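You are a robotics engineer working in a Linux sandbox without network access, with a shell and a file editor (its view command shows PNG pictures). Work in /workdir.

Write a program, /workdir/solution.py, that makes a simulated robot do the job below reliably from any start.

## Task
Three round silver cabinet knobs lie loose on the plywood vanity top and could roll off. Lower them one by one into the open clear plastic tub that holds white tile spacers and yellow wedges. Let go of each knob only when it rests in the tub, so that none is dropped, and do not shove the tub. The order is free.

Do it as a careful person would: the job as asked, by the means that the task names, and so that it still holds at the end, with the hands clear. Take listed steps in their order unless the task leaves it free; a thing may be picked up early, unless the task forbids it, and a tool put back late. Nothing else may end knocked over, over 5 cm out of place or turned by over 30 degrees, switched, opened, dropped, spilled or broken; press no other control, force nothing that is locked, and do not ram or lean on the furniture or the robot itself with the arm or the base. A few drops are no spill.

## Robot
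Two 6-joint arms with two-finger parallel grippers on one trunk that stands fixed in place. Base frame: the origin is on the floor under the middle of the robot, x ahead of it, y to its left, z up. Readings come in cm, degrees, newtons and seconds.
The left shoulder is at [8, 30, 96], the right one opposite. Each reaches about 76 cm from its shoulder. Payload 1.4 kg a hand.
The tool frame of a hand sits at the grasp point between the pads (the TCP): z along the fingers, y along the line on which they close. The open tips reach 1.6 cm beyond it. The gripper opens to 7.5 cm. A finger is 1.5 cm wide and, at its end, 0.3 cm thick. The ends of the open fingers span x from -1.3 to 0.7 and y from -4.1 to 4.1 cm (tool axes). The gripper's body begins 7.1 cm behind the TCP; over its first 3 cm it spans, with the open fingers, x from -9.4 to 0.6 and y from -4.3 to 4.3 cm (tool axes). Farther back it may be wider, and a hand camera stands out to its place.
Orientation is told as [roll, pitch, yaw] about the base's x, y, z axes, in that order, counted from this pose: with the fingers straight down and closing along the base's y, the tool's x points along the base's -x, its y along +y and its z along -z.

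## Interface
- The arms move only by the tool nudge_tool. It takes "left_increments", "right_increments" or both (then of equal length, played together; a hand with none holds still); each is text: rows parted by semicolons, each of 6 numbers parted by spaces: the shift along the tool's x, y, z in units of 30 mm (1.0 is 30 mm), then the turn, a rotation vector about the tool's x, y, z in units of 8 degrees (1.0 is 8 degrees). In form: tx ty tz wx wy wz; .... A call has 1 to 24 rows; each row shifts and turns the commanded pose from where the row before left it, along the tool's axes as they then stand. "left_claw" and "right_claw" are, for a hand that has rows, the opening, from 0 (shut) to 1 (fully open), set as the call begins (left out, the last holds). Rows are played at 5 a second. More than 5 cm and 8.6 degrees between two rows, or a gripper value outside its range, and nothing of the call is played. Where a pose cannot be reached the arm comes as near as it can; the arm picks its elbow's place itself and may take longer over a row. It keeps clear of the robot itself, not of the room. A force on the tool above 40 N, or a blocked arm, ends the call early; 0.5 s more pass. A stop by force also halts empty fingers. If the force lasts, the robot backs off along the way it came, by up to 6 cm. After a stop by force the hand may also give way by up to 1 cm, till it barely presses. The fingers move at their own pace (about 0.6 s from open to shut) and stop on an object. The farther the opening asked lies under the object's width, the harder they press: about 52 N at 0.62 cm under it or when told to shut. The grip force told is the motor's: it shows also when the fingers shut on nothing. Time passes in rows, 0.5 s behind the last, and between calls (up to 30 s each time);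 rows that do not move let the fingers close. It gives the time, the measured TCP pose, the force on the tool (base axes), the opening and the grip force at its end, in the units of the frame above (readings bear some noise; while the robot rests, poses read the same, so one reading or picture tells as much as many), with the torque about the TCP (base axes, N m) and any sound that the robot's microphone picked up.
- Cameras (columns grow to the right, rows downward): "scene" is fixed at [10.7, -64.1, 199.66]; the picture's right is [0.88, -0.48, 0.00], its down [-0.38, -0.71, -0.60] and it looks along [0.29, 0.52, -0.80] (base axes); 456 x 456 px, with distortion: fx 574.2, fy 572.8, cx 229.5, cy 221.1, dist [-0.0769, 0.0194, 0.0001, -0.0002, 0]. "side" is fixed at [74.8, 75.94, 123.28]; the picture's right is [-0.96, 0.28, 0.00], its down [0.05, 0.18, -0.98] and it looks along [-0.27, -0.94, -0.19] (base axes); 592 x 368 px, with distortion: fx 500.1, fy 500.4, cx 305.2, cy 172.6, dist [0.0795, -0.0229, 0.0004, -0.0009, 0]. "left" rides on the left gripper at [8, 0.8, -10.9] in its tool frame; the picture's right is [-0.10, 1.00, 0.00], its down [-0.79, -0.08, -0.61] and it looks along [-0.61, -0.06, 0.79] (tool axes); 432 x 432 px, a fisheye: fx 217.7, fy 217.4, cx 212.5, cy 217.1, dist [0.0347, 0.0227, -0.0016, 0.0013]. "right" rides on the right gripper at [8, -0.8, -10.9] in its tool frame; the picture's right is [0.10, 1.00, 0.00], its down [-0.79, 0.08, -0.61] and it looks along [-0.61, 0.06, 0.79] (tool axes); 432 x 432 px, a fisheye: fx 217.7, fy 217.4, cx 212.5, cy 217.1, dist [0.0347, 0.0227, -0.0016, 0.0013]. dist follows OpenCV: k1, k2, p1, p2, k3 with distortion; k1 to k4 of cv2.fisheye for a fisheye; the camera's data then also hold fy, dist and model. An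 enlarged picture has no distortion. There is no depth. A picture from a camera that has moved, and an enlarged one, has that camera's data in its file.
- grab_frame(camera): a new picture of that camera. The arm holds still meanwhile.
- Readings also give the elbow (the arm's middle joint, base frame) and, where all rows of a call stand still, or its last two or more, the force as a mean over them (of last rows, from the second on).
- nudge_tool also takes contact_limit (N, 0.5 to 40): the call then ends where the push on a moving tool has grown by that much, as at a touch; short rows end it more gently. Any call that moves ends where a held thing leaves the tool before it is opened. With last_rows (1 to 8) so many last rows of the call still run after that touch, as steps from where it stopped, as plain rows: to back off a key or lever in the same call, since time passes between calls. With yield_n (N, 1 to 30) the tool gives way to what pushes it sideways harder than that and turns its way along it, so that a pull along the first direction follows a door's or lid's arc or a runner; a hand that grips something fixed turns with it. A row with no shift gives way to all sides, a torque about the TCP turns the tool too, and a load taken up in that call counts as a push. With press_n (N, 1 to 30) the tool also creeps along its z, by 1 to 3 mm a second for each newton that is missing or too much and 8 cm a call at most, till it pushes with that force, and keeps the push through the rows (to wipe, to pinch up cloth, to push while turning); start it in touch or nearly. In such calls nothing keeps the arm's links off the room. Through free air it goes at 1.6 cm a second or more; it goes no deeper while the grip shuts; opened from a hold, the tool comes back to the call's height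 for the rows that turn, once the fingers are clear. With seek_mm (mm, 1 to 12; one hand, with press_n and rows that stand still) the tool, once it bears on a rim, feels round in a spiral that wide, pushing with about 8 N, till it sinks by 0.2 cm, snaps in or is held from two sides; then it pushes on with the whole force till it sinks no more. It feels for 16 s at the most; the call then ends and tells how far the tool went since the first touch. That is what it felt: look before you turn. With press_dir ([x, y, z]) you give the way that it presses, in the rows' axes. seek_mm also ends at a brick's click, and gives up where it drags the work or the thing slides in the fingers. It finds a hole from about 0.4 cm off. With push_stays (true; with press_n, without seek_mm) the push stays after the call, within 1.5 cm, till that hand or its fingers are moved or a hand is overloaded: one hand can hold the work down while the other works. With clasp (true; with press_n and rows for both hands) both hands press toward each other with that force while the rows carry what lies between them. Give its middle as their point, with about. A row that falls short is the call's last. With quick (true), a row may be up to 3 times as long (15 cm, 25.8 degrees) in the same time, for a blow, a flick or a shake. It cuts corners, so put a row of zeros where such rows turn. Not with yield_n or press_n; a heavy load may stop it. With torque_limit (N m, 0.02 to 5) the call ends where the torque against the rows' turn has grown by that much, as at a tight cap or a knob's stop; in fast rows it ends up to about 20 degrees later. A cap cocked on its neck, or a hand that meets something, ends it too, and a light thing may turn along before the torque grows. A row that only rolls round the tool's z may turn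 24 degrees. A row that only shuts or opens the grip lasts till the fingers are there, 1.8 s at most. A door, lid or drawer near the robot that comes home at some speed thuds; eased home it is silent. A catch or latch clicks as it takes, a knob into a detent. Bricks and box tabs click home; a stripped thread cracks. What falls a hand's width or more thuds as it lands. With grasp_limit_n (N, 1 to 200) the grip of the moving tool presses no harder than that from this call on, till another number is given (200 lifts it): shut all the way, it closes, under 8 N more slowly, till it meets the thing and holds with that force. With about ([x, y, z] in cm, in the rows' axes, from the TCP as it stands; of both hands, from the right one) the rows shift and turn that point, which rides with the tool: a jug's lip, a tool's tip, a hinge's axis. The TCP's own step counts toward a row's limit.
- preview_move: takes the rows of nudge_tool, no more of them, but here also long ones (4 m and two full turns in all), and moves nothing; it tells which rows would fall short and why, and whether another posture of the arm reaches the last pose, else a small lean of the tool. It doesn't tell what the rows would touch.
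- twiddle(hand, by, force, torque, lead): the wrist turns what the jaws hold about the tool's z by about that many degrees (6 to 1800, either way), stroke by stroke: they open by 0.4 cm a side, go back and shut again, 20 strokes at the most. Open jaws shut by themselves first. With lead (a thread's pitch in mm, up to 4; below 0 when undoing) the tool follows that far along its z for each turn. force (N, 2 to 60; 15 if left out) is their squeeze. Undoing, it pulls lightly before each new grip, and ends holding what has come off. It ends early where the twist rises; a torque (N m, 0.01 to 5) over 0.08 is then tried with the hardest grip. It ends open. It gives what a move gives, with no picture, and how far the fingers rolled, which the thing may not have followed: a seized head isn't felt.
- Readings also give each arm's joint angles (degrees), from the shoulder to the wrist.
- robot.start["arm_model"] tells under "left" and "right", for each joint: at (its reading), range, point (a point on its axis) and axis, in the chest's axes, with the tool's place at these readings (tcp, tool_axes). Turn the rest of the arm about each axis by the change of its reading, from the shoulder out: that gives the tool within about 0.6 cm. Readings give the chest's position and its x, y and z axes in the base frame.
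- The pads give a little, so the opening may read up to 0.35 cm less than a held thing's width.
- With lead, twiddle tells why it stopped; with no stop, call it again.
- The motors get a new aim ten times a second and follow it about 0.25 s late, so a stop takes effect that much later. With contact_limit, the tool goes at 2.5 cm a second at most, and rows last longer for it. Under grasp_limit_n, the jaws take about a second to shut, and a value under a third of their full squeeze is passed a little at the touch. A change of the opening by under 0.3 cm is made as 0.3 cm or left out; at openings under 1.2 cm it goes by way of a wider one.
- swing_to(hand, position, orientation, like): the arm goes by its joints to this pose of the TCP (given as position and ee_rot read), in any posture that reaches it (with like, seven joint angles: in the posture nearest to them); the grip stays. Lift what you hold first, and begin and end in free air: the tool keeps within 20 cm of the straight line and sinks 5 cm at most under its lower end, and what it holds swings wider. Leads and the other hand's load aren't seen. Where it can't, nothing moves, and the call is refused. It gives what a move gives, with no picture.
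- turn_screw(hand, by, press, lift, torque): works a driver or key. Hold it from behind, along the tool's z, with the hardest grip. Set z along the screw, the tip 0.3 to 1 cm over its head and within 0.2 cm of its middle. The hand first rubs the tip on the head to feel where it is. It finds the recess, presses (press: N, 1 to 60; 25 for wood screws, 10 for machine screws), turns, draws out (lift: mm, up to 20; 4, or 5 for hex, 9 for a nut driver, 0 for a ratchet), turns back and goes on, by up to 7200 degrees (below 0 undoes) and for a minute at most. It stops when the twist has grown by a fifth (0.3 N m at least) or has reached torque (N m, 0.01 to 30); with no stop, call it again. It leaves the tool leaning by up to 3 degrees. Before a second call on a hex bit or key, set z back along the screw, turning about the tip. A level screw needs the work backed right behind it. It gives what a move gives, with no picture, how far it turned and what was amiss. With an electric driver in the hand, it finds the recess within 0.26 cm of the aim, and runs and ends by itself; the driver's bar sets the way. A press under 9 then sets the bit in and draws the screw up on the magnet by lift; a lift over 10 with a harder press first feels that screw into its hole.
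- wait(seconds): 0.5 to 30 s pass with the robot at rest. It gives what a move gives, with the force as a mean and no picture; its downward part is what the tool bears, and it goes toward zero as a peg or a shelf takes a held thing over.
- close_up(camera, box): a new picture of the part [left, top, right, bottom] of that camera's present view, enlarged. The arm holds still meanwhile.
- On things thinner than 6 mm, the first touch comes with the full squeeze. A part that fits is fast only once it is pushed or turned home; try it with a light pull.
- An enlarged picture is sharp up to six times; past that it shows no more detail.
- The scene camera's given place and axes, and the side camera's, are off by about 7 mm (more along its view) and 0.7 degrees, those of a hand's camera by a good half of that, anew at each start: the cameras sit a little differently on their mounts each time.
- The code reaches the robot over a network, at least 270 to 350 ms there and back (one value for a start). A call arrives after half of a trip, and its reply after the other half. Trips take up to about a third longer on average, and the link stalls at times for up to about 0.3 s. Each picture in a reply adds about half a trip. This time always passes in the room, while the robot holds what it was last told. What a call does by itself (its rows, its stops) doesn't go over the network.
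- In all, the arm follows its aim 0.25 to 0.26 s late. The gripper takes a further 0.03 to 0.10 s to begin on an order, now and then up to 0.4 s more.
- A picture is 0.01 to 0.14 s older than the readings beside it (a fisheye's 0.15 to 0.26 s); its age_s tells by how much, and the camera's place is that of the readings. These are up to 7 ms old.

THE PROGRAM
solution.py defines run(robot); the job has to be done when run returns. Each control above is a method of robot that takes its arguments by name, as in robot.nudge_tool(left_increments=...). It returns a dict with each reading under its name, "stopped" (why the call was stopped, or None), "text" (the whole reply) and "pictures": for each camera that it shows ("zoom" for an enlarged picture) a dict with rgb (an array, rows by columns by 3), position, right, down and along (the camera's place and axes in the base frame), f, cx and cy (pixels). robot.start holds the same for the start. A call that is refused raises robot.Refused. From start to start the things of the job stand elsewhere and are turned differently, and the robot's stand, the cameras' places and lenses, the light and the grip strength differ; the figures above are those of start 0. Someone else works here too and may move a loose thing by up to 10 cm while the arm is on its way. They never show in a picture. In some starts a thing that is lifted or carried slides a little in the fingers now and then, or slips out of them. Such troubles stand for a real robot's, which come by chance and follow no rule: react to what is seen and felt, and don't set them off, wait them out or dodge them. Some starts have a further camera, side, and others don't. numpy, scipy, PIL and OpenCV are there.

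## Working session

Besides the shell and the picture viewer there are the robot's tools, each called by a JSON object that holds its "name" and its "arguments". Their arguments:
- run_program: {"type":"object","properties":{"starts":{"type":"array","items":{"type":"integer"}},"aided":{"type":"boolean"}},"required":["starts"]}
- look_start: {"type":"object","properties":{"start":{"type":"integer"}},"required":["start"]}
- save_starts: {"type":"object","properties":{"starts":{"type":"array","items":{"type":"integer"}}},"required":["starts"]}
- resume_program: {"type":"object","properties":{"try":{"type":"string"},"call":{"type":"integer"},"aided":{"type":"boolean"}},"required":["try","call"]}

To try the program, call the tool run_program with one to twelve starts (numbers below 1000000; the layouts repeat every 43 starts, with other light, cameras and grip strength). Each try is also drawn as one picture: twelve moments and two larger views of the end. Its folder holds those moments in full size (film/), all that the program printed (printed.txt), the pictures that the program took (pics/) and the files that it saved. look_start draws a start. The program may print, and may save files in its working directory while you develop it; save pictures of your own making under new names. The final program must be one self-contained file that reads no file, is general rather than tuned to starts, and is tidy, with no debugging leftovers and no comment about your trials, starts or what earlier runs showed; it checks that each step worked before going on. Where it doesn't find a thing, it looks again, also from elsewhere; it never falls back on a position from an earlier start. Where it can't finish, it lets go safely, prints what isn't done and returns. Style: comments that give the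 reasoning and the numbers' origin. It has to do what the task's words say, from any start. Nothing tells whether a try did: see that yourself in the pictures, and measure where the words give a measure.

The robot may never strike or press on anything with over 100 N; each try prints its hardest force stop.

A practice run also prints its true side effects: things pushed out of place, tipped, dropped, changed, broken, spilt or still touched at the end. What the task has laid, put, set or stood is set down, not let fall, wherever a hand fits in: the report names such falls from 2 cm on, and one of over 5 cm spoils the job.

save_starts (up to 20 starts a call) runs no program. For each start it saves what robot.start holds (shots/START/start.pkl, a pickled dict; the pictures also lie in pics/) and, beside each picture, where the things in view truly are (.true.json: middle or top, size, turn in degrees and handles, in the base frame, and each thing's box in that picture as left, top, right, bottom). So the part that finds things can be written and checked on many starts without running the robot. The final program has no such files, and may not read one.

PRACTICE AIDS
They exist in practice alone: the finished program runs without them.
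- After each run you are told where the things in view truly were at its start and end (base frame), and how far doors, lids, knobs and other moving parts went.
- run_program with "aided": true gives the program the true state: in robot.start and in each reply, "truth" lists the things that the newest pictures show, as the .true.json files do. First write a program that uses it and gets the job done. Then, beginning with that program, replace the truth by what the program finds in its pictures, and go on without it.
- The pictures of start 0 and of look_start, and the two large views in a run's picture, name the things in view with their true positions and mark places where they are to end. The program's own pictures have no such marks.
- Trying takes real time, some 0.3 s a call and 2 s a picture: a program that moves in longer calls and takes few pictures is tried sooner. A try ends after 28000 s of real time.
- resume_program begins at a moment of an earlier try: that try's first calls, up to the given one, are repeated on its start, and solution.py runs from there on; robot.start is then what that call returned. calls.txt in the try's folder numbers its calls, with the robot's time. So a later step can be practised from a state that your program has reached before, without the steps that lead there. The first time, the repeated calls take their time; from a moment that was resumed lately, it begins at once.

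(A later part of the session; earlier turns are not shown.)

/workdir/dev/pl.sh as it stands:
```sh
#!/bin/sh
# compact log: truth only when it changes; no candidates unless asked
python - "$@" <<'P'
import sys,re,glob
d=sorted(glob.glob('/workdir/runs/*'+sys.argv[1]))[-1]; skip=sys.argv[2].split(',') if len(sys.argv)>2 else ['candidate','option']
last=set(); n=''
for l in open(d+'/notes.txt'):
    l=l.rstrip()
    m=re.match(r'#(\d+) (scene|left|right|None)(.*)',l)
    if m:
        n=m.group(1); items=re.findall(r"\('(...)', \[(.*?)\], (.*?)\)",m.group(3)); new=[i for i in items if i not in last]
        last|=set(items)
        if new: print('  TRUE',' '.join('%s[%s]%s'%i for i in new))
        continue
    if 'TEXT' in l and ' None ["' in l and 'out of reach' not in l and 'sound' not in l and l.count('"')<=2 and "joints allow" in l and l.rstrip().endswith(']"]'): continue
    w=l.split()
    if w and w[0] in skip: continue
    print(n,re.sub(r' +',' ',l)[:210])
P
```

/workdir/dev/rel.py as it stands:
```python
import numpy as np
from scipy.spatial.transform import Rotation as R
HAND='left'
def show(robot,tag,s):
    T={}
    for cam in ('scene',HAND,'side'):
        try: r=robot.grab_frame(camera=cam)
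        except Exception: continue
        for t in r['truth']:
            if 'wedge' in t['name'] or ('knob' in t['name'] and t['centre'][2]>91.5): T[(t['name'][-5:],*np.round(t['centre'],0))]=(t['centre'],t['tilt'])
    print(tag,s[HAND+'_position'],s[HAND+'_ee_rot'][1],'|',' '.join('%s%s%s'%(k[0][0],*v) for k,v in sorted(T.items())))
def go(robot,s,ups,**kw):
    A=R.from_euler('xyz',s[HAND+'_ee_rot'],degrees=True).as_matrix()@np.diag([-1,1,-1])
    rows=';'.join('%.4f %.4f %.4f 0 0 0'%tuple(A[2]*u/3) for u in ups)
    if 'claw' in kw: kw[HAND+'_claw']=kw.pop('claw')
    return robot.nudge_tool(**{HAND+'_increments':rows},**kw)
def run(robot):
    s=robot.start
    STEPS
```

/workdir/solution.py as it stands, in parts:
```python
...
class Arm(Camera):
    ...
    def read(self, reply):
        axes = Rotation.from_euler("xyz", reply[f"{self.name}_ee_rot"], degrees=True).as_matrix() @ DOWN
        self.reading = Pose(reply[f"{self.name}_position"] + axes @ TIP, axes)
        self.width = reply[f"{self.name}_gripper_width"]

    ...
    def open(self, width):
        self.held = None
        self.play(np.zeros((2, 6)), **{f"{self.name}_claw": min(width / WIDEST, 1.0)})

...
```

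{"name": "run_program", "arguments": {"starts": [77,75,65], "aided": true}}

```text
start 77: the program ran to its end; ended at 389 s after 271 calls; force stops 0; side effects: none; picture: runs/060_start77/film.png
truly, at the start (base frame, cm): cabinet knob middle [56.6, 14.5, 90.8], turned -163.0 degrees; clear plastic tub middle [61.5, 0.7, 93.5], turned -90.0 degrees; cabinet knob middle [57.0, -9.8, 90.8], turned 105.0 degrees; cabinet knob middle [48.2, 10.1, 90.8], turned 10.0 degrees; construction screw middle [45.9, -19.5, 91.2], turned 92.0 degrees; construction screw middle [45.9, -19.5, 92.0], turned -88.0 degrees; construction screw middle [45.9, -19.5, 92.8], turned 91.0 degrees; construction screw middle [47.0, -20.1, 90.4], turned 92.0 degrees; construction screw middle [45.9, -19.5, 93.6], turned -88.0 degrees; construction screw middle [47.0, -20.1, 92.0], turned 92.0 degrees; construction screw middle [47.0, -20.1, 92.8], turned -88.0 degrees; construction screw middle [47.0, -20.1, 93.6], turned 91.0 degrees; construction screw middle [48.0, -19.4, 91.2], turned 92.0 degrees; construction screw middle [48.0, -19.4, 92.8], turned 92.0 degrees; bit holder middle [48.6, -21.5, 94.7], turned -88.0 degrees; construction screw middle [48.0, -19.4, 93.6], turned -89.0 degrees
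truly, at the end (base frame, cm): cabinet knob middle [60.8, 1.8, 93.7], turned -170.0 degrees; clear plastic tub middle [61.5, 0.9, 93.5], turned -91.0 degrees; cabinet knob middle [63.9, 3.4, 93.8], turned 104.0 degrees; cabinet knob middle [61.6, -1.9, 93.9], turned 4.0 degrees; construction screw middle [45.9, -19.5, 93.6], turned -88.0 degrees; construction screw middle [45.9, -19.5, 92.8], turned 91.0 degrees; bit holder middle [48.6, -21.5, 94.7], turned -88.0 degrees; construction screw middle [47.0, -20.1, 93.6], turned 91.0 degrees; construction screw middle [45.9, -19.5, 91.2], turned 92.0 degrees; construction screw middle [47.0, -20.1, 92.0], turned 92.0 degrees; construction screw middle [47.0, -20.1, 90.4], turned 92.0 degrees; screw box middle [48.5, -19.7, 98.0], turned -88.0 degrees; construction screw middle [48.0, -19.4, 93.6], turned -89.0 degrees; construction screw middle [48.0, -19.4, 92.8], turned 92.0 degrees; construction screw middle [48.0, -19.4, 91.2], turned 92.0 degrees
truly, parts that move: screw box lid turns from 0 (shut) to 168 (open) degrees: -0 at the start, -0 to -0 on the way, -0 at the end
3 of 3 knobs were set down in the tub.

start 75: the program ran to its end; ended at 399 s after 266 calls; force stops 0; side effects: none; picture: runs/060_start75/film.png
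truly, at the start (base frame, cm): cabinet knob middle [50.2, 27.8, 90.8], turned 114.0 degrees; clear plastic tub middle [61.2, 6.5, 93.5], turned 90.0 degrees; cabinet knob middle [55.0, -4.3, 90.8], turned 94.0 degrees; cabinet knob middle [49.7, 12.7, 90.8], turned -107.0 degrees; construction screw middle [45.9, -14.5, 90.4], turned -88.0 degrees; construction screw middle [45.9, -14.5, 91.2], turned 92.0 degrees; construction screw middle [45.9, -14.5, 92.0], turned -88.0 degrees; construction screw middle [45.9, -14.5, 92.8], turned 91.0 degrees; construction screw middle [47.0, -15.1, 90.4], turned 92.0 degrees; construction screw middle [47.0, -15.1, 91.2], turned -88.0 degrees; construction screw middle [45.9, -14.5, 93.6], turned -88.0 degrees; construction screw middle [47.0, -15.1, 92.0], turned 92.0 degrees; construction screw middle [47.0, -15.1, 92.8], turned -88.0 degrees; construction screw middle [47.0, -15.1, 93.6], turned 91.0 degrees; bit holder middle [48.6, -16.5, 94.7], turned -88.0 degrees; construction screw middle [48.0, -14.4, 90.4], turned -89.0 degrees
truly, at the end (base frame, cm): cabinet knob middle [64.7, 7.4, 93.7], turned 109.0 degrees; clear plastic tub middle [61.2, 6.5, 93.5], turned 90.0 degrees; cabinet knob middle [61.4, 9.6, 93.9], turned 163.0 degrees; cabinet knob middle [60.9, 5.7, 93.6], turned -27.0 degrees; construction screw middle [45.9, -14.5, 93.6], turned -88.0 degrees; bit holder middle [48.6, -16.5, 94.7], turned -88.0 degrees; construction screw middle [47.0, -15.1, 93.6], turned 91.0 degrees
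truly, parts that move: screw box lid turns from 0 (shut) to 168 (open) degrees: -0 at the start, -0 to -0 on the way, -0 at the end
Setback: the knob is not where it was.
3 of 3 knobs were set down in the tub.

start 65: the program ran to its end; ended at 323 s after 217 calls; force stops 0; side effects: none; picture: runs/060_start65/film.png
truly, at the start (base frame, cm): cabinet knob middle [60.3, 19.9, 90.8], turned 38.0 degrees; clear plastic tub middle [63.8, 1.7, 93.5], turned 107.0 degrees; cabinet knob middle [61.0, -12.1, 90.8], turned 22.0 degrees; cabinet knob middle [46.8, -6.1, 90.8], turned -173.0 degrees; construction screw middle [53.0, -24.4, 93.6], turned -89.0 degrees; bit holder middle [53.6, -26.5, 94.7], turned -88.0 degrees; screw box middle [53.5, -24.7, 98.0], turned -88.0 degrees; construction screw middle [55.0, -24.3, 90.4], turned -88.0 degrees; construction screw middle [55.0, -24.3, 93.6], turned -88.0 degrees; construction screw middle [56.1, -24.9, 91.2], turned -88.0 degrees; screw box lid middle [53.5, -24.7, 107.3], turned to -0.0 degrees (shut 0.0, open 168.0); tile spacer middle [57.9, 4.6, 90.7], turned 85.0 degrees; tile spacer middle [57.9, 4.5, 90.2], turned 125.0 degrees; tile spacer middle [57.9, 4.5, 91.2], turned 119.0 degrees; tile spacer middle [61.0, 5.4, 90.2], turned 123.0 degrees; tile spacer middle [60.9, 5.4, 90.7], turned 130.0 degrees
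truly, at the end (base frame, cm): cabinet knob middle [62.6, -2.1, 93.9], turned -28.0 degrees; clear plastic tub middle [63.8, 1.7, 93.5], turned 107.0 degrees; cabinet knob middle [62.8, 4.8, 93.8], turned 53.0 degrees; cabinet knob middle [65.8, 0.9, 93.6], turned 172.0 degrees; bit holder middle [53.6, -26.5, 94.7], turned -88.0 degrees; construction screw middle [53.0, -24.4, 93.6], turned -89.0 degrees; screw box middle [53.5, -24.7, 98.0], turned -88.0 degrees
truly, parts that move: screw box lid turns from 0 (shut) to 168 (open) degrees: -0 at the start, -0 to -0 on the way, -0 at the end; right chest top drawer slides from 0 (shut) to 412 (open) mm: 0 at the start, 0 to 0 on the way, 0 at the end
Setback: the knob did not come to rest on the wedges.
3 of 3 knobs were set down in the tub.
```

```bash
cd /workdir; for s in 77 75 65; do echo == $s; sh dev/pl.sh 060_start$s candidate,sight,via,stayed,box,learnt,mount,lower,look,held,other,shut,drop,rim | grep -vE "tub sight|TRUE" | cut -c1-200; done
```

```text
== 77
11  tub scene <[61.98 1.47 89.6 ] yaw-90 ax[ 0. -0.]> 0.70
16  ways <[57.42 -9.15 89.6 ] yaw0 ax[0. 0.]> [('l', None, -inf), ('r', None, -inf), ('l', (4.6, 'r'), -inf), ('l', (2.0, 'l'), -0.32), ('l', (2.0, 'r'), -0.43), ('r', (4.6, 'l'), -inf), ('r', (2.0, '
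16  ways <[48.67 11.03 89.6 ] yaw-0 ax[ 0. -0.]> [('l', None, 1.59), ('r', None, 1.25)]
16  ways <[57.12 15.53 89.6 ] yaw-0 ax[ 0. -0.]> [('l', None, 1.59), ('r', None, -inf)]
16  task <[57.42 -9.15 89.6 ] yaw0 ax[0. 0.]> left 2.00 [-0.75 -0.8 3.05] 0 61.76
16  task <[48.67 11.03 89.6 ] yaw-0 ax[ 0. -0.]> left None [0. 3.2 2.93] 0 65.67
16  task <[57.12 15.53 89.6 ] yaw-0 ax[ 0. -0.]> left None [ 3. -0. 3.29] 0 64.25
16  pick left <[58.81 -9.34 90.9 ] h-7 t52.5> 0.49 2
20  pick left <[58.79 -9.46 90.9 ] h-12 t52.5> -0.19 2
27  pick left <[57.76 -8.93 90.9 ] h-7 t52.5> 0.72 2
32  hook <[ 1.54 0.02 -0.51] h180 t52.7> [-0.06 -0.02 -0.39] [-0.2 0.24 0.43]
32  drawn [-0.07 0.27 -0.4 ] [-0.12 -0.05 0.83]
41  raked [-1.51 0.15 -1.62] [-0.04 -0.19 0.52]
41  drawn [ 0.25 -0.14 -0.04] [-0.3 -0.04 0.56]
43  raked [-1.25 0.06 -1.28] [-0.21 -0.04 0.53]
43  drawn [ 0.09 -0.01 0.02] [-0.3 -0.03 0.5 ]
45  raked [-1.03 0.07 -1.4 ] [-0.22 -0.04 0.49]
45  drawn [ 0.16 -0.07 0.11] [-0.39 0.03 0.38]
47  raked [-0.91 0.07 -1.49] [-0.3 0.02 0.35]
47  drawn [ 0.14 -0.08 0.11] [-0.45 0.1 0.24]
49  raked [-0.76 0.06 -1.52] [-0.34 0.08 0.17]
56  tub scene <[61.94 1.65 89.6 ] yaw-91 ax[ 0. -0.]> 0.73
68  ways <[48.67 11.03 89.6 ] yaw-0 ax[ 0. -0.]> [('l', None, 1.67), ('r', None, 1.17)]
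68  ways <[57.12 15.52 89.6 ] yaw-0 ax[ 0. -0.]> [('l', None, 1.66), ('r', None, -inf)]
68  ways <[49.38 -8. 89.6 ] yaw0 ax[0. 0.]> [('l', None, 1.55), ('r', None, 0.56)]
68  task <[48.67 11.03 89.6 ] yaw-0 ax[ 0. -0.]> left None [0.75 3.2 3.03] 0 66.05
68  task <[57.12 15.52 89.6 ] yaw-0 ax[ 0. -0.]> left None [ 0. -0.8 2.95] 0 62.08
68  task <[49.38 -8. 89.6 ] yaw0 ax[0. 0.]> left None [-3. 2.4 3.26] 0 63.94
68  pick left <[48.6 11.06 89.6 ] h-24 t40.0> 2.50 0
68  pick left <[48.6 11.06 89.6 ] h-24 t40.0> 2.50 0
72  pick left <[48.66 10.98 89.6 ] h-24 t40.0> 2.50 0
105  ways <[57.12 15.52 89.6 ] yaw-0 ax[ 0. -0.]> [('l', None, 1.96), ('r', None, -0.02)]
105  ways <[49.38 -8. 89.6 ] yaw0 ax[0. 0.]> [('l', None, 1.55), ('r', None, 0.57)]
110  ways <[57.12 15.52 89.6 ] yaw-0 ax[ 0. -0.]> [('l', None, 1.98), ('r', None, -0.02)]
110  ways <[49.38 -8. 89.6 ] yaw0 ax[0. 0.]> [('l', None, 1.55), ('r', None, 0.57)]
118  eased [61.69 -1.52 93.47] [ 0.16 0.16 -0.14] 0.41
132  stowed <[61.79 -1.57 93.31] yaw-3 ax[-4. 2.4]> <[61.7 -1.28 93.02] yaw-0 ax[0.5 6.3]> 0.59
139  tub scene <[61.96 1.61 89.6 ] yaw-91 ax[ 0. -0.]> 0.52
151  ways <[57.12 15.53 89.6 ] yaw-0 ax[ 0. -0.]> [('l', None, 0.68), ('r', None, -0.02)]
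151  ways <[49.38 -8. 89.6 ] yaw0 ax[0. 0.]> [('l', None, 0.64), ('r', None, 0.57)]
151  task <[57.12 15.53 89.6 ] yaw-0 ax[ 0. -0.]> left None [-0.75 -0.8 3.05] 0 61.80
151  task <[49.38 -8. 89.6 ] yaw0 ax[0. 0.]> right None [-3. 2.4 3.26] 0 67.90
151  pick right <[49.38 -8. 89.6 ] h-56 t45.0> 1.11 0
151  pick right <[49.38 -8. 89.6 ] h-56 t45.0> 1.11 0
156  pick right <[52.06 -7.76 89.6 ] h3 t47.5> 0.93 0
160  pick right <[52.11 -7.48 89.6 ] h11 t45.0> 0.98 0
172  ways <[57.12 15.53 89.6 ] yaw-0 ax[ 0. -0.]> [('l', None, 0.68), ('r', None, -1.15)]
177  ways <[57.12 15.53 89.6 ] yaw-0 ax[ 0. -0.]> [('l', None, 0.67), ('r', None, -1.35)]
185  eased [64.47 4.27 93.21] [ 0.07 -0.01 -0.14] 0.14
198  stowed <[64.55 4.29 93.11] yaw8 ax[-10.3 -3.4]> <[64.1 3.83 92.83] yaw0 ax[-0.8 0.8]> 0.24
206  tub scene <[61.97 1.62 89.6 ] yaw-91 ax[ 0. -0.]> 0.49
209  ways <[57.12 15.53 89.6 ] yaw-0 ax[ 0. -0.]> [('l', None, 0.18), ('r', None, -1.35), ('l', (4.6, 'r'), -0.74), ('l', (2.0, 'r'), -0.68), ('r', (2.0, 'r'), -inf)]
209  task <[57.12 15.53 89.6 ] yaw-0 ax[ 0. -0.]> left None [-0.75 -0.8 3.05] 0 61.77
209  pick left <[57.05 15.54 89.6 ] h-8 t40.0> 2.46 0
209  pick left <[57.05 15.54 89.6 ] h-8 t40.0> 2.46 0
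213  pick left <[57.15 15.58 89.6 ] h-8 t40.0> 2.46 0
250  eased [61.3 2.52 92.82] [ 0.08 -0.04 0.21] 0.06
264  stowed <[61.34 2.51 92.65] yaw-8 ax[-0.9 0.2]> <[61.09 2.71 92.78] yaw0 ax[ 5.7 -4.5]> 0.57
270  tub scene <[61.96 1.67 89.6 ] yaw-91 ax[ 0. -0.]> 0.48
271 >> 3 of 3 knobs were set down in the tub.
== 75
11  tub scene <[59.88 6.34 89.6 ] yaw90 ax[0. 0.]> 0.57
14  ways <[48.31 12.63 89.6 ] yaw0 ax[0. 0.]> [('l', None, 2.01), ('r', None, 0.86)]
14  ways <[48.8 27.77 89.6 ] yaw0 ax[0. 0.]> [('l', None, 2.01), ('r', None, -inf)]
14  ways <[53.64 -4.49 89.6 ] yaw0 ax[0. 0.]> [('l', None, -0.77), ('r', None, -0.79), ('l', (4.6, 'r'), -inf), ('l', (2.0, 'l'), 0.17), ('l', (2.0, 'r'), 0.17), ('r', (4.6, 'l'), -inf), ('r', (2.0, '
14  task <[48.31 12.63 89.6 ] yaw0 ax[0. 0.]> left None [ 0. -3.2 2.97] 0 61.77
14  task <[48.8 27.77 89.6 ] yaw0 ax[0. 0.]> left None [-0.75 0.8 2.95] 0 58.42
14  task <[53.64 -4.49 89.6 ] yaw0 ax[0. 0.]> left 2.00 [ 3. -0. 3.29] 0 57.68
14  pick left <[54.99 -4.85 90.9 ] h-15 t47.5> 0.93 2
18  pick left <[54.99 -4.85 90.9 ] h-15 t47.5> 0.92 2
22  pick left <[54.99 -4.86 90.9 ] h-15 t47.5> 0.91 2
31  hook <[4.41 0.1 1.45] h-178 t50.0> [ 0.31 -0.09 3.01] [-0.17 0.1 -0.96]
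31  drawn [ 0.63 -0.3 0.05] [-1.02 0.57 -1.01]
35  raked [-1.02 -0. -1.28] [-1.25 0.56 -1.06]
35  drawn [-0.17 0.22 -0.28] [-1.08 0.33 -0.79]
40  raked [-1.41 0.18 -1.24] [-0.17 -0.15 -0.53]
40  drawn [ 0.56 -0.08 -0.45] [-0.72 -0.08 -0.08]
46  raked [-1.36 0.02 -1.2 ] [ 0.06 -0.25 0.82]
46  drawn [ 0.3 -0.12 0.24] [-0.24 -0.14 0.58]
50  raked [-0.58 -0. -1.54] [-0.42 -0.01 0.18]
50  drawn [ 0.15 -0.11 0.24] [-0.6 0.11 -0.06]
53  raked [-0.58 -0. -1.54] [-0.67 0.19 -0.24]
59  tub scene <[59.88 6.34 89.6 ] yaw90 ax[0. 0.]> 0.56
70  ways <[48.31 12.63 89.6 ] yaw0 ax[0. 0.]> [('l', None, 1.88), ('r', None, 0.12)]
70  ways <[48.8 27.77 89.6 ] yaw0 ax[0. 0.]> [('l', None, 1.88), ('r', None, -inf)]
70  ways <[47.19 -2.88 89.6 ] yaw-0 ax[ 0. -0.]> [('l', None, 1.82), ('r', None, 0.12)]
70  task <[48.31 12.63 89.6 ] yaw0 ax[0. 0.]> left None [ 0. -3.2 2.97] 0 61.76
70  task <[48.8 27.77 89.6 ] yaw0 ax[0. 0.]> left None [ 3. -0. 3.29] 0 57.66
70  task <[47.19 -2.88 89.6 ] yaw-0 ax[ 0. -0.]> left None [-0.75 0.8 2.95] 0 58.43
70  pick left <[48.24 12.66 89.6 ] h-22 t40.0> 2.50 0
70  pick left <[48.24 12.66 89.6 ] h-22 t40.0> 2.50 0
74 >> Setback: the knob is not where it was.
78  tub scene <[59.88 6.34 89.6 ] yaw90 ax[0. 0.]> 0.56
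89  ways <[48.8 27.77 89.6 ] yaw0 ax[0. 0.]> [('l', None, 1.89), ('r', None, -inf)]
89  ways <[54.64 16.7 89.6 ] yaw0 ax[0. 0.]> [('l', None, 1.24), ('r', None, -inf)]
89  ways <[47.19 -2.88 89.6 ] yaw-0 ax[ 0. -0.]> [('l', None, 1.84), ('r', None, 0.08)]
89  task <[48.8 27.77 89.6 ] yaw0 ax[0. 0.]> left None [ 3. -0. 3.29] 0 57.73
89  task <[54.64 16.7 89.6 ] yaw0 ax[0. 0.]> left None [-0.75 0.8 2.95] 0 58.40
89  task <[47.19 -2.88 89.6 ] yaw-0 ax[ 0. -0.]> left None [ 0.75 -3.2 3.05] 0 61.51
89  pick left <[47.17 -2.85 89.6 ] h-61 t42.5> 2.26 0
89  pick left <[47.17 -2.85 89.6 ] h-61 t42.5> 2.26 0
96  pick left <[46.66 -2.02 89.6 ] h-68 t40.0> 2.35 0
111  ways <[48.8 27.77 89.6 ] yaw0 ax[0. 0.]> [('l', None, 1.94), ('r', None, -inf)]
111  ways <[54.64 16.7 89.6 ] yaw0 ax[0. 0.]> [('l', None, 1.24), ('r', None, -inf)]
116  ways <[48.8 27.77 89.6 ] yaw0 ax[0. 0.]> [('l', None, 1.9), ('r', None, -inf)]
116  ways <[54.64 16.7 89.6 ] yaw0 ax[0. 0.]> [('l', None, 1.27), ('r', None, -inf)]
128  eased [60.2 9.46 93.3 ] [-0.04 0.02 0.11] 0.00
141  stowed <[60.01 9.44 93.08] yaw84 ax[-6.6 -1.1]> <[59.97 9.5 92.73] yaw-0 ax[-0.4 -6.3]> 0.63
147  tub scene <[59.9 6.34 89.6 ] yaw90 ax[0. 0.]> 0.58
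149  ways <[48.8 27.77 89.6 ] yaw0 ax[0. 0.]> [('l', None, 0.92), ('r', None, -inf)]
149  ways <[54.64 16.71 89.6 ] yaw0 ax[0. 0.]> [('l', None, 0.85), ('r', None, -inf)]
149  task <[48.8 27.77 89.6 ] yaw0 ax[0. 0.]> left None [-0.75 0.8 2.95] 0 58.43
149  task <[54.64 16.71 89.6 ] yaw0 ax[0. 0.]> left None [ 0. -3.2 2.97] 0 61.76
149  pick left <[54.63 16.74 89.6 ] h-83 t42.5> 1.74 0
149  pick left <[54.63 16.74 89.6 ] h-83 t42.5> 1.74 0
155  pick left <[54.65 16.84 89.6 ] h-83 t42.5> 1.83 0
183  ways <[48.8 27.77 89.6 ] yaw0 ax[0. 0.]> [('l', None, 0.99), ('r', None, -inf)]
188  ways <[48.8 27.77 89.6 ] yaw0 ax[0. 0.]> [('l', None, 0.9), ('r', None, -inf)]
196  eased [59.25 5.45 92.78] [-0.09 0.16 0.2 ] 0.00
210  stowed <[59.21 5.43 92.64] yaw79 ax[1.7 1.8]> <[59.43 5.67 92.36] yaw0 ax[ 6. -1.3]> 0.63
217  tub scene <[59.89 6.32 89.6 ] yaw90 ax[0. 0.]> 0.55
218  ways <[48.8 27.77 89.6 ] yaw-0 ax[ 0. -0.]> [('l', None, 0.8), ('r', None, -inf)]
218  task <[48.8 27.77 89.6 ] yaw-0 ax[ 0. -0.]> left None [ 0. -3.2 2.97] 0 61.75
218  pick left <[48.73 27.78 89.6 ] h-3 t40.0> 2.50 0
218  pick left <[48.73 27.78 89.6 ] h-3 t40.0> 2.50 0
222  pick left <[48.75 27.79 89.6 ] h-3 t40.0> 2.50 0
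245  eased [63.65 7.4 92.94] [ 0.17 -0.02 0.27] -0.02
259  stowed <[63.6 7.39 92.79] yaw-1 ax[-10.2 1.6]> <[63.49 7.38 92.62] yaw-0 ax[-8.3 -1.7]> 0.55
265  tub scene <[59.94 6.3 89.6 ] yaw90 ax[0. 0.]> 0.45
266 >> 3 of 3 knobs were set down in the tub.
== 65
11  tub scene <[62.47 2.85 89.6 ] yaw108 ax[0. 0.]> 0.55
14  ways <[59.1 20.64 89.6 ] yaw0 ax[0. 0.]> [('l', None, 1.01), ('r', None, -inf)]
14  ways <[45.78 -4.86 89.6 ] yaw-0 ax[ 0. -0.]> [('l', None, 1.01), ('r', None, 1.48)]
14  ways <[ 59.72 -10.63 89.6 ] yaw0 ax[0. 0.]> [('l', None, -inf), ('r', None, 0.84)]
14  task <[59.1 20.64 89.6 ] yaw0 ax[0. 0.]> left None [-3. 2.4 3.26] 0 63.10
14  task <[45.78 -4.86 89.6 ] yaw-0 ax[ 0. -0.]> right None [ 2.25 -0. 3.21] 0 65.85
14  task <[ 59.72 -10.63 89.6 ] yaw0 ax[0. 0.]> right None [-0.75 -2.4 3.07] 0 67.53
14  pick right <[ 59.65 -10.63 89.6 ] h-3 t40.0> 1.35 0
19  pick right <[ 59.65 -10.63 89.6 ] h-3 t40.0> 1.35 0
24  pick right <[ 59.65 -10.63 89.6 ] h-3 t40.0> 1.35 0
36  ways <[59.1 20.64 89.6 ] yaw0 ax[0. 0.]> [('l', None, 0.3), ('r', None, -inf), ('l', (4.6, 'r'), 0.99), ('l', (2.0, 'r'), 0.95), ('r', (2.0, 'r'), -inf)]
36  ways <[45.78 -4.86 89.6 ] yaw-0 ax[ 0. -0.]> [('l', None, 0.3), ('r', None, 1.24)]
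42  ways <[59.1 20.64 89.6 ] yaw0 ax[0. 0.]> [('l', None, 0.3), ('r', None, -inf), ('l', (4.6, 'r'), 0.79), ('l', (2.0, 'r'), 0.76), ('r', (2.0, 'r'), -inf)]
42  ways <[45.78 -4.86 89.6 ] yaw-0 ax[ 0. -0.]> [('l', None, 0.3), ('r', None, 1.04)]
51  eased [61.83 5.19 93.16] [0.07 0.09 0.18] 0.07
63  stowed <[61.89 5.19 92.98] yaw33 ax[-10.6 -5.5]> <[61.73 5.16 92.7 ] yaw0 ax[ 1.7 -6.3]> 0.52
73  tub scene <[62.48 2.87 89.6 ] yaw108 ax[0. 0.]> 0.53
75  ways <[59.1 20.65 89.6 ] yaw0 ax[0. 0.]> [('l', None, -0.09), ('r', None, -inf), ('l', (4.6, 'r'), -0.24), ('l', (2.0, 'r'), -0.27), ('r', (2.0, 'r'), -inf)]
75  ways <[45.78 -4.86 89.6 ] yaw0 ax[0. 0.]> [('l', None, -0.09), ('r', None, 0.01)]
75  task <[59.1 20.65 89.6 ] yaw0 ax[0. 0.]> left None [-1.5 1.6 3.07] 0 62.57
75  task <[45.78 -4.86 89.6 ] yaw0 ax[0. 0.]> right None [ 0. -3.2 2.97] 0 68.46
75  pick right <[45.72 -4.89 89.6 ] h32 t40.0> 2.50 0
75  pick right <[45.72 -4.89 89.6 ] h32 t40.0> 2.50 0
80  pick right <[45.67 -4.94 89.6 ] h32 t40.0> 2.50 0
96  ways <[59.1 20.65 89.6 ] yaw0 ax[0. 0.]> [('l', None, -0.09), ('r', None, -inf), ('l', (4.6, 'r'), -0.17), ('l', (2.0, 'r'), -0.21), ('r', (2.0, 'r'), -inf)]
100  ways <[59.1 20.65 89.6 ] yaw0 ax[0. 0.]> [('l', None, -0.09), ('r', None, -inf), ('l', (4.6, 'r'), -0.33), ('l', (2.0, 'r'), -0.36), ('r', (2.0, 'r'), -inf)]
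108  eased [65.93 3.84 93.74] [-0.08 -0.14 -0.11] 0.10
108 >> Setback: the knob did not come to rest on the wedges.
126  tub scene <[62.47 2.87 89.6 ] yaw108 ax[0. 0.]> 0.58
126  ways <[59.1 20.65 89.6 ] yaw0 ax[0. 0.]> [('l', None, -0.08), ('r', None, -inf), ('l', (4.6, 'r'), -0.27), ('l', (2.0, 'r'), -0.3), ('r', (2.0, 'r'), -inf)]
130  ways <[59.1 20.65 89.6 ] yaw0 ax[0. 0.]> [('l', None, -0.09), ('r', None, -inf), ('l', (4.6, 'r'), -0.31), ('l', (2.0, 'r'), -0.34), ('r', (2.0, 'r'), -inf)]
138  eased [63.81 1.65 92.83] [ 0.04 -0.03 0.2 ] 0.06
153  stowed <[63.96 1.68 92.69] yaw-23 ax[-16. -3.8]> <[63.62 1.8 92.91] h20 t69.5> 0.26
160  tub scene <[62.56 2.92 89.6 ] yaw107 ax[0. 0.]> 0.32
161  ways <[59.11 20.64 89.6 ] yaw0 ax[0. 0.]> [('l', None, -0.89), ('r', None, -inf), ('l', (4.6, 'r'), -1.21), ('l', (2.0, 'r'), -1.24), ('r', (2.0, 'r'), -inf)]
161  task <[59.11 20.64 89.6 ] yaw0 ax[0. 0.]> left None [-3. 2.4 3.26] 0 63.11
161  pick left <[59.04 20.65 89.6 ] h-10 t40.0> 2.50 0
161  pick left <[59.04 20.65 89.6 ] h-10 t40.0> 2.50 0
165  pick left <[59.09 20.61 89.6 ] h-10 t40.0> 2.50 0
193  eased [61.3 -1.14 93.76] [-0.04 0.28 -0.15] 0.08
209  stowed <[61.35 -1.35 93.72] h105 t153.5> <[61.31 -0.93 92.74] yaw0 ax[-2.4 6.6]> 0.51
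216  tub scene <[62.57 2.81 89.6 ] yaw107 ax[0. 0.]> 0.20
217 >> 3 of 3 knobs were set down in the tub.
```

```bash
cd /workdir; sh dev/pl.sh 060_start77 candidate,via,ways | sed -n '/^110/,/^139/p' | cut -c1-190; echo; sh dev/pl.sh 060_start65 candidate,via,ways | sed -n '/^96/,/^160/p' | cut -c1-190
```

```text
110  tub sight <[62.12 1.2 89.62] yaw-96 ax[ 0.8 -0.8]> 0.71 <[61.98 1.47 89.6 ] yaw-94 ax[ 0. -0.]> <[ 54.31 2.32 100.7 ] h-27 t51.2> 1.50
110  learnt [ 0.62 1.8 -1.31] [-0.26 4.33 0.43]
110  drop [ 3. -0. 3.29] <[61.64 -1.51 93.14] h-27 t44.5> <[ 61.55 -1.46 100.66] h-27 t51.4> 0.72
  TRUE cab[60.6, -2.9, 101.7]11
112  tub sight <[62.35 2.27 90.03] yaw-95 ax[-0.5 -0.3]> 0.72 <[61.98 1.47 89.6 ] yaw-96 ax[ 0. -0.]> <[ 61.22 -1.53 101.1 ] h-28 t51.9> 0.86
112  learnt [ 0.33 1.06 -1.72] [-0.02 4.57 0.09]
112  drop [ 3. -0. 3.29] <[61.66 -1.51 93.14] h-27 t44.5> <[ 61.57 -1.46 100.66] h-27 t51.4> 0.74
  TRUE cab[61.2, -1.9, 99.1]8
115  tub sight <[61.99 1.44 89.46] yaw-96 ax[ 0. -0.1]> 0.69 <[61.98 1.47 89.6 ] yaw-95 ax[ 0. -0.]> <[61.52 -1.35 98.01] h-27 t48.6> 0.00
115  learnt [ 0.31 1.11 -1.58] [0.04 4.48 0.02]
  TRUE cab[61.4, -2.0, 97.2]6
117  tub sight <[61.98 1.33 89.56] yaw-96 ax[ 0.4 -0.1]> 0.71 <[61.98 1.47 89.6 ] yaw-96 ax[ 0. -0.]> <[61.68 -1.54 96.23] h-27 t47.2> 0.00
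117  learnt [ 0.27 1.26 -1.53] [-0.03 4.16 0.1 ]
118  held [-0.22 0. -0.11] 0.32 0.28 2.86
118  lower [61.64 -1.39 96.26] [ 0.21 0.03 -0.44] 3.05 0.00
118  lower [61.7 -1.35 95.05] [ 0.17 -0.02 -0.23] 1.86 0.01
118  lower [61.75 -1.4 94.46] [ 0.12 0.03 -0.27] 1.28 0.04
118  lower [61.68 -1.29 93.55] [ 0.18 -0.08 0.22] 0.39 -0.04
118  lower [61.76 -1.37 93.32] [0.1 0. 0.25] 0.16 0.06
118  lower [61.82 -1.37 93.24] [0.04 0.01 0.13] 0.08 0.09
118  lower [61.77 -1.38 93.12] [0.08 0.02 0.05] -0.04 0.04
118  lower [61.76 -1.37 93.09] [ 0.09 0.02 -0.12] -0.07 0.02
118  lower [61.75 -1.39 93.07] [ 0.09 0.04 -0.3 ] -0.09 0.02
118  lower [61.76 -1.43 93.08] [ 0.08 0.08 -0.51] -0.08 0.05
118  lower [61.8 -1.49 93.06] [ 0.03 0.15 -0.69] -0.10 0.11
118  eased [61.69 -1.52 93.47] [ 0.16 0.16 -0.14] 0.41
  TRUE cab[61.6, -1.9, 93.9]7
132  stowed <[61.79 -1.57 93.31] yaw-3 ax[-4. 2.4]> <[61.7 -1.28 93.02] yaw-0 ax[0.5 6.3]> 0.59
133  look 0
138  box <[ 48.75 -19.5 89.6 ] yaw95 ax[0. 0.]> 0.65
139  tub scene <[61.96 1.61 89.6 ] yaw-91 ax[ 0. -0.]> 0.52

96  held [-0.22 -0. -0.08] 0.90 0.36 2.81
96  drop [ 0. -3.2 2.97] <[65.62 3.89 93.17] h20 t59.5> <[ 65.52 3.82 101. ] h21 t66.1> 0.19
  TRUE cab[57.9, -0.6, 102.5]26
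99  held [-0.2 0. -0.1] 0.27 0.35 2.81
100  tub sight <[63.21 2.64 89.35] yaw107 ax[-0.1 0.9]> 0.70 <[62.47 2.85 89.6 ] yaw108 ax[0. 0.]> <[ 57.58 0.74 101.48] h21 t66.0> 1.50
100  learnt [-2.04 1.28 0.86] [ 0.46 -1.21 -0.35]
100  drop [ 0. -3.2 2.97] <[65.68 3.88 93.2 ] h20 t61.0> <[ 65.57 3.81 101.03] h21 t67.6> 0.07
  TRUE cab[66.1, 2.8, 102.1]27
102  tub sight <[62.43 2.58 89.7 ] yaw108 ax[ 0.1 -0.2]> 0.65 <[62.47 2.85 89.6 ] yaw107 ax[0. 0.]> <[ 65.17 3.87 101.31] h21 t67.3> 0.92
102  learnt [-2.02 1.58 0.75] [ 0.53 -1.25 -0.51]
102  drop [ 0. -3.2 2.97] <[65.67 3.9 93.2 ] h20 t61.0> <[ 65.56 3.83 101.03] h21 t67.6> 0.13
  TRUE cab[66.7, 2.4, 99.0]24
105  tub sight <[62.4 2.9 89.66] yaw108 ax[0.1 0.2]> 0.74 <[62.47 2.85 89.6 ] yaw108 ax[0. 0.]> <[65.63 3.78 98.18] h21 t64.8> 0.00
105  learnt [-1.97 1.51 0.7 ] [ 0.47 -1.34 -0.4 ]
  TRUE cab[66.7, 2.4, 97.1]23
107  tub sight <[62.37 3. 89.56] yaw108 ax[0.2 0.1]> 0.71 <[62.47 2.85 89.6 ] yaw108 ax[0. 0.]> <[65.59 3.87 96.19] h21 t63.1> 0.00
107  learnt [-1.88 1.36 0.76] [ 0.47 -1.48 -0.4 ]
108  held [-0.2 -0.01 -0.13] 0.54 0.31 2.81
108  lower [65.67 3.72 96.24] [ 0.24 0.02 -0.25] 3.00 0.00
108  lower [65.74 3.71 95.25] [ 0.15 0.01 -0.26] 2.02 0.04
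108  lower [65.7 3.68 94.43] [ 0.17 0.03 -0.11] 1.22 -0.01
108  lower [65.75 3.66 94.43] [ 0.12 0.04 -0.52] 1.22 0.04
108  lower [65.81 3.61 93.84] [ 0.04 0.08 -0.34] 0.64 0.09
108  lower [65.89 3.75 93.79] [-0.06 -0.06 -0.5 ] 0.58 0.21
108  lower [65.92 3.76 93.76] [-0.09 -0.07 -0.67] 0.55 0.22
108  lower [65.87 3.77 93.74] [-0.05 -0.09 -0.85] 0.53 0.16
108  lower [65.96 3.76 93.71] [-0.15 -0.09 -1.02] 0.50 0.21
108  lower [66.02 3.84 93.65] [-0.22 -0.17 -1.16] 0.43 0.26
108  eased [65.93 3.84 93.74] [-0.08 -0.14 -0.11] 0.10
108 >> Setback: the knob did not come to rest on the wedges.
  TRUE cab[63.0, 3.7, 93.8]7 cab[47.2, -6.2, 95.6]5
126  tub scene <[62.47 2.87 89.6 ] yaw108 ax[0. 0.]> 0.58
126  stayed 57.50 0.00
126  drop [-1.5 -0. 3.07] <[63.01 1.48 93.11] h20 t52.0> <[ 62.9 1.41 100.84] h21 t58.9> -0.46
  TRUE cab[56.3, -2.9, 102.1]19
129  held [-0.2 -0.01 -0.11] 0.48 0.34 2.81
130  tub sight <[62.45 2.89 89.54] yaw107 ax[-0.1 0.2]> 0.70 <[62.47 2.85 89.6 ] yaw108 ax[0. 0.]> <[ 55.13 -1.5 101.14] h21 t58.9> 1.50
130  learnt [-1.85 1.29 0.82] [ 0.37 -1.44 -0.23]
130  drop [-1.5 -0.8 3.14] <[63.8 1.7 93.28] h10 t56.5> <[ 63.69 1.63 100.94] h12 t62.9> -0.18
  TRUE cab[64.5, 0.3, 101.9]22
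132  tub sight <[62.46 2.81 89.65] yaw108 ax[0.1 0. ]> 0.71 <[62.47 2.85 89.6 ] yaw107 ax[0. 0.]> <[ 63.47 1.57 101.08] h12 t62.5> 0.91
132  learnt [-1.86 1.33 0.77] [ 0.36 -1.54 -0.24]
132  drop [-1.5 -0.8 3.14] <[63.81 1.71 93.28] h10 t56.5> <[ 63.7 1.64 100.94] h12 t62.9> -0.18
  TRUE cab[64.8, 0.5, 98.9]20
135  tub sight <[62.45 2.8 89.64] yaw108 ax[-0. 0.]> 0.73 <[62.47 2.85 89.6 ] yaw108 ax[0. 0.]> <[63.71 1.7 97.97] h11 t60.2> 0.00
135  learnt [-1.85 1.38 0.72] [ 0.36 -1.52 -0.23]
  TRUE cab[64.8, 0.5, 97.6]18
137  tub sight <[62.47 2.78 89.55] yaw108 ax[0.2 0.1]> 0.73 <[62.47 2.85 89.6 ] yaw108 ax[0. 0.]> <[63.78 1.7 96.62] h11 t58.8> 0.00
137  learnt [-1.87 1.44 0.77] [ 0.33 -1.66 -0.19]
138  held [-0.22 -0.01 -0.1 ] 0.64 0.29 2.81
138  lower [63.76 1.76 96.67] [ 0.18 -0.08 -0.66] 3.34 0.00
138  lower [63.66 1.7 95.11] [ 0.26 -0.04 -0.09] 1.80 -0.05
138  lower [63.59 1.69 94.46] [ 0.31 -0.04 -0.04] 1.16 -0.05
138  lower [63.63 1.81 94.46] [ 0.26 -0.17 -0.43] 1.16 0.02
138  lower [63.64 1.72 94.02] [ 0.24 -0.08 -0.38] 0.73 0.02
138  lower [63.56 1.64 93.64] [ 0.3 -0.01 -0.24] 0.35 -0.05
138  lower [63.58 1.64 93.25] [ 0.28 -0.02 -0.06] -0.03 -0.02
138  lower [63.6 1.62 93.27] [ 0.25 -0. -0.28] -0.01 0.00
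138  lower [63.61 1.67 92.92] [ 0.23 -0.06 -0.13] -0.34 0.04
138  lower [63.61 1.68 92.79] [ 0.22 -0.07 -0.2 ] -0.47 0.04
138  lower [63.92 1.76 92.78] [-0.11 -0.16 -0.38] -0.51 0.37
138  eased [63.81 1.65 92.83] [ 0.04 -0.03 0.2 ] 0.06
  TRUE cab[62.8, 4.8, 93.8]7 cab[64.8, 0.8, 93.6]13
153  stowed <[63.96 1.68 92.69] yaw-23 ax[-16. -3.8]> <[63.62 1.8 92.91] h20 t69.5> 0.26
154  look 0
159  box <[ 52.25 -22.75 89.6 ] yaw95 ax[0. 0.]> 0.63
160  tub scene <[62.56 2.92 89.6 ] yaw107 ax[0. 0.]> 0.32
```

View /workdir/runs/060_start65/film.png

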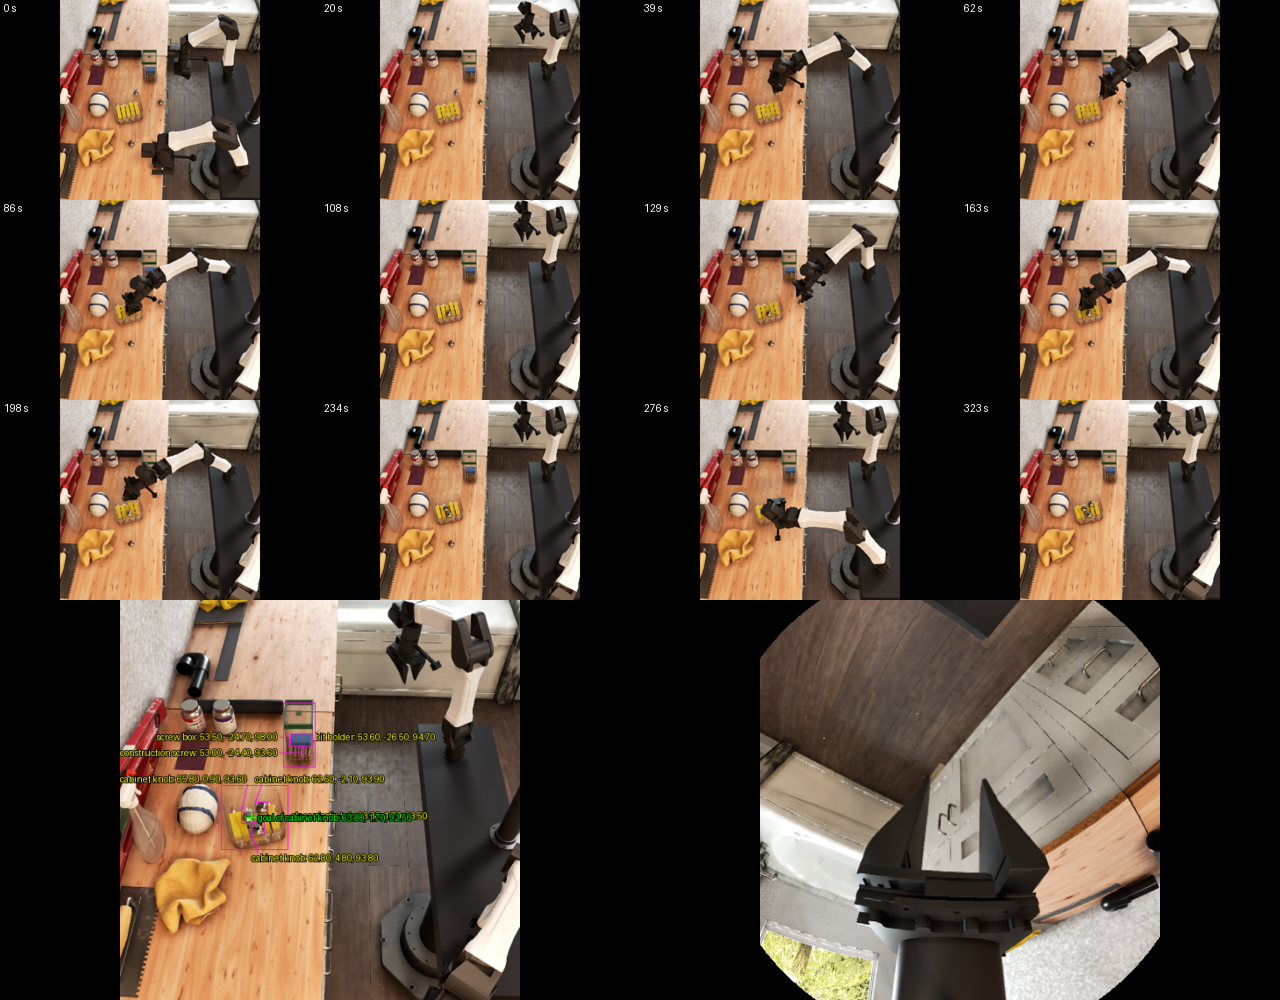

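```bash
cd /workdir && python - <<'E'
s=open('dev/rel.py').read().replace("STEPS","""s=go(robot,s,[0.1]); 
    s=go(robot,s,[0.8,0.0],claw=3.8/7.5); show(robot,'open+rise',s)
    s=go(robot,s,[0.5]*6); show(robot,'up3',s)""")
open('solution.py','w').write(s)
E
head -3 runs/059_start32/calls.txt; sed -n 58,66p runs/059_start32/calls.txt
```

```text
1 0.2 s close_up
2 2.1 s nudge_tool
3 3.9 s nudge_tool
58 88.7 s nudge_tool
59 89.8 s nudge_tool
60 90.9 s nudge_tool
61 92.0 s nudge_tool
62 93.1 s nudge_tool
63 94.3 s nudge_tool
64 94.7 s grab_frame
65 95.3 s grab_frame
66 95.7 s grab_frame
```

{"name": "resume_program", "arguments": {"try": "055_start32", "call": 62, "aided": true}}

```text
start 32: the program ran to its end; ended at 101 s after 9 calls; force stops 0; side effects: none; picture: runs/061_start32/film.png
truly, at the start (base frame, cm): cabinet knob middle [50.2, 27.8, 90.8], turned 114.0 degrees; clear plastic tub middle [61.2, 6.5, 93.5], turned 90.0 degrees; cabinet knob middle [55.0, -4.3, 90.8], turned 94.0 degrees; cabinet knob middle [49.7, 12.7, 90.8], turned -107.0 degrees; construction screw middle [45.9, -14.5, 90.4], turned -88.0 degrees; construction screw middle [45.9, -14.5, 91.2], turned 92.0 degrees; construction screw middle [45.9, -14.5, 92.0], turned -88.0 degrees; construction screw middle [45.9, -14.5, 92.8], turned 91.0 degrees; construction screw middle [47.0, -15.1, 90.4], turned 92.0 degrees; construction screw middle [47.0, -15.1, 91.2], turned -88.0 degrees; construction screw middle [45.9, -14.5, 93.6], turned -88.0 degrees; construction screw middle [47.0, -15.1, 92.0], turned 92.0 degrees; construction screw middle [47.0, -15.1, 92.8], turned -88.0 degrees; construction screw middle [47.0, -15.1, 93.6], turned 91.0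 degrees; bit holder middle [48.6, -16.5, 94.7], turned -88.0 degrees; construction screw middle [48.0, -14.4, 90.4], turned -89.0 degrees
truly, at the end (base frame, cm): cabinet knob middle [63.7, 6.8, 93.6], turned 113.0 degrees; clear plastic tub middle [61.2, 6.5, 93.5], turned 90.0 degrees; cabinet knob middle [55.0, -4.3, 90.8], turned 94.0 degrees; cabinet knob middle [49.7, 12.7, 90.8], turned -107.0 degrees; levelling wedge middle [63.7, 6.8, 92.2], turned -91.0 degrees; levelling wedge middle [61.2, 6.5, 92.2], turned 88.0 degrees; levelling wedge middle [66.1, 6.1, 92.2], turned 92.0 degrees; levelling wedge middle [58.8, 6.1, 92.2], turned -89.0 degrees; tile spacer middle [59.7, 8.0, 91.2], turned 91.0 degrees; tile spacer middle [62.8, 10.9, 91.2], turned 90.0 degrees; tile spacer middle [62.8, 2.0, 91.2], turned 86.0 degrees; tile spacer middle [62.8, 10.9, 90.7], turned 124.0 degrees; tile spacer middle [66.0, 10.9, 91.2], turned 93.0 degrees; tile spacer middle [59.7, 10.9, 91.2], turned 98.0 degrees; tile spacer middle [62.7, 2.1, 90.7], turned 57.0 degrees; tile spacer middle [62.8, 10.9, 90.2], turned 55.0 degrees
open+rise [63.59, 6.92, 94.04] -45.2 |  [63.7, 6.8, 93.6]7 w[58.8, 6.1, 92.2]0 w[61.2, 6.5, 92.2]0 w[63.7, 6.8, 92.2]0 w[66.1, 6.1, 92.2]0
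up3 [63.35, 7.09, 96.26] -44.1 |  [63.7, 6.8, 93.6]7 w[58.8, 6.1, 92.2]0 w[61.2, 6.5, 92.2]0 w[63.7, 6.8, 92.2]0 w[66.1, 6.1, 92.2]0
```

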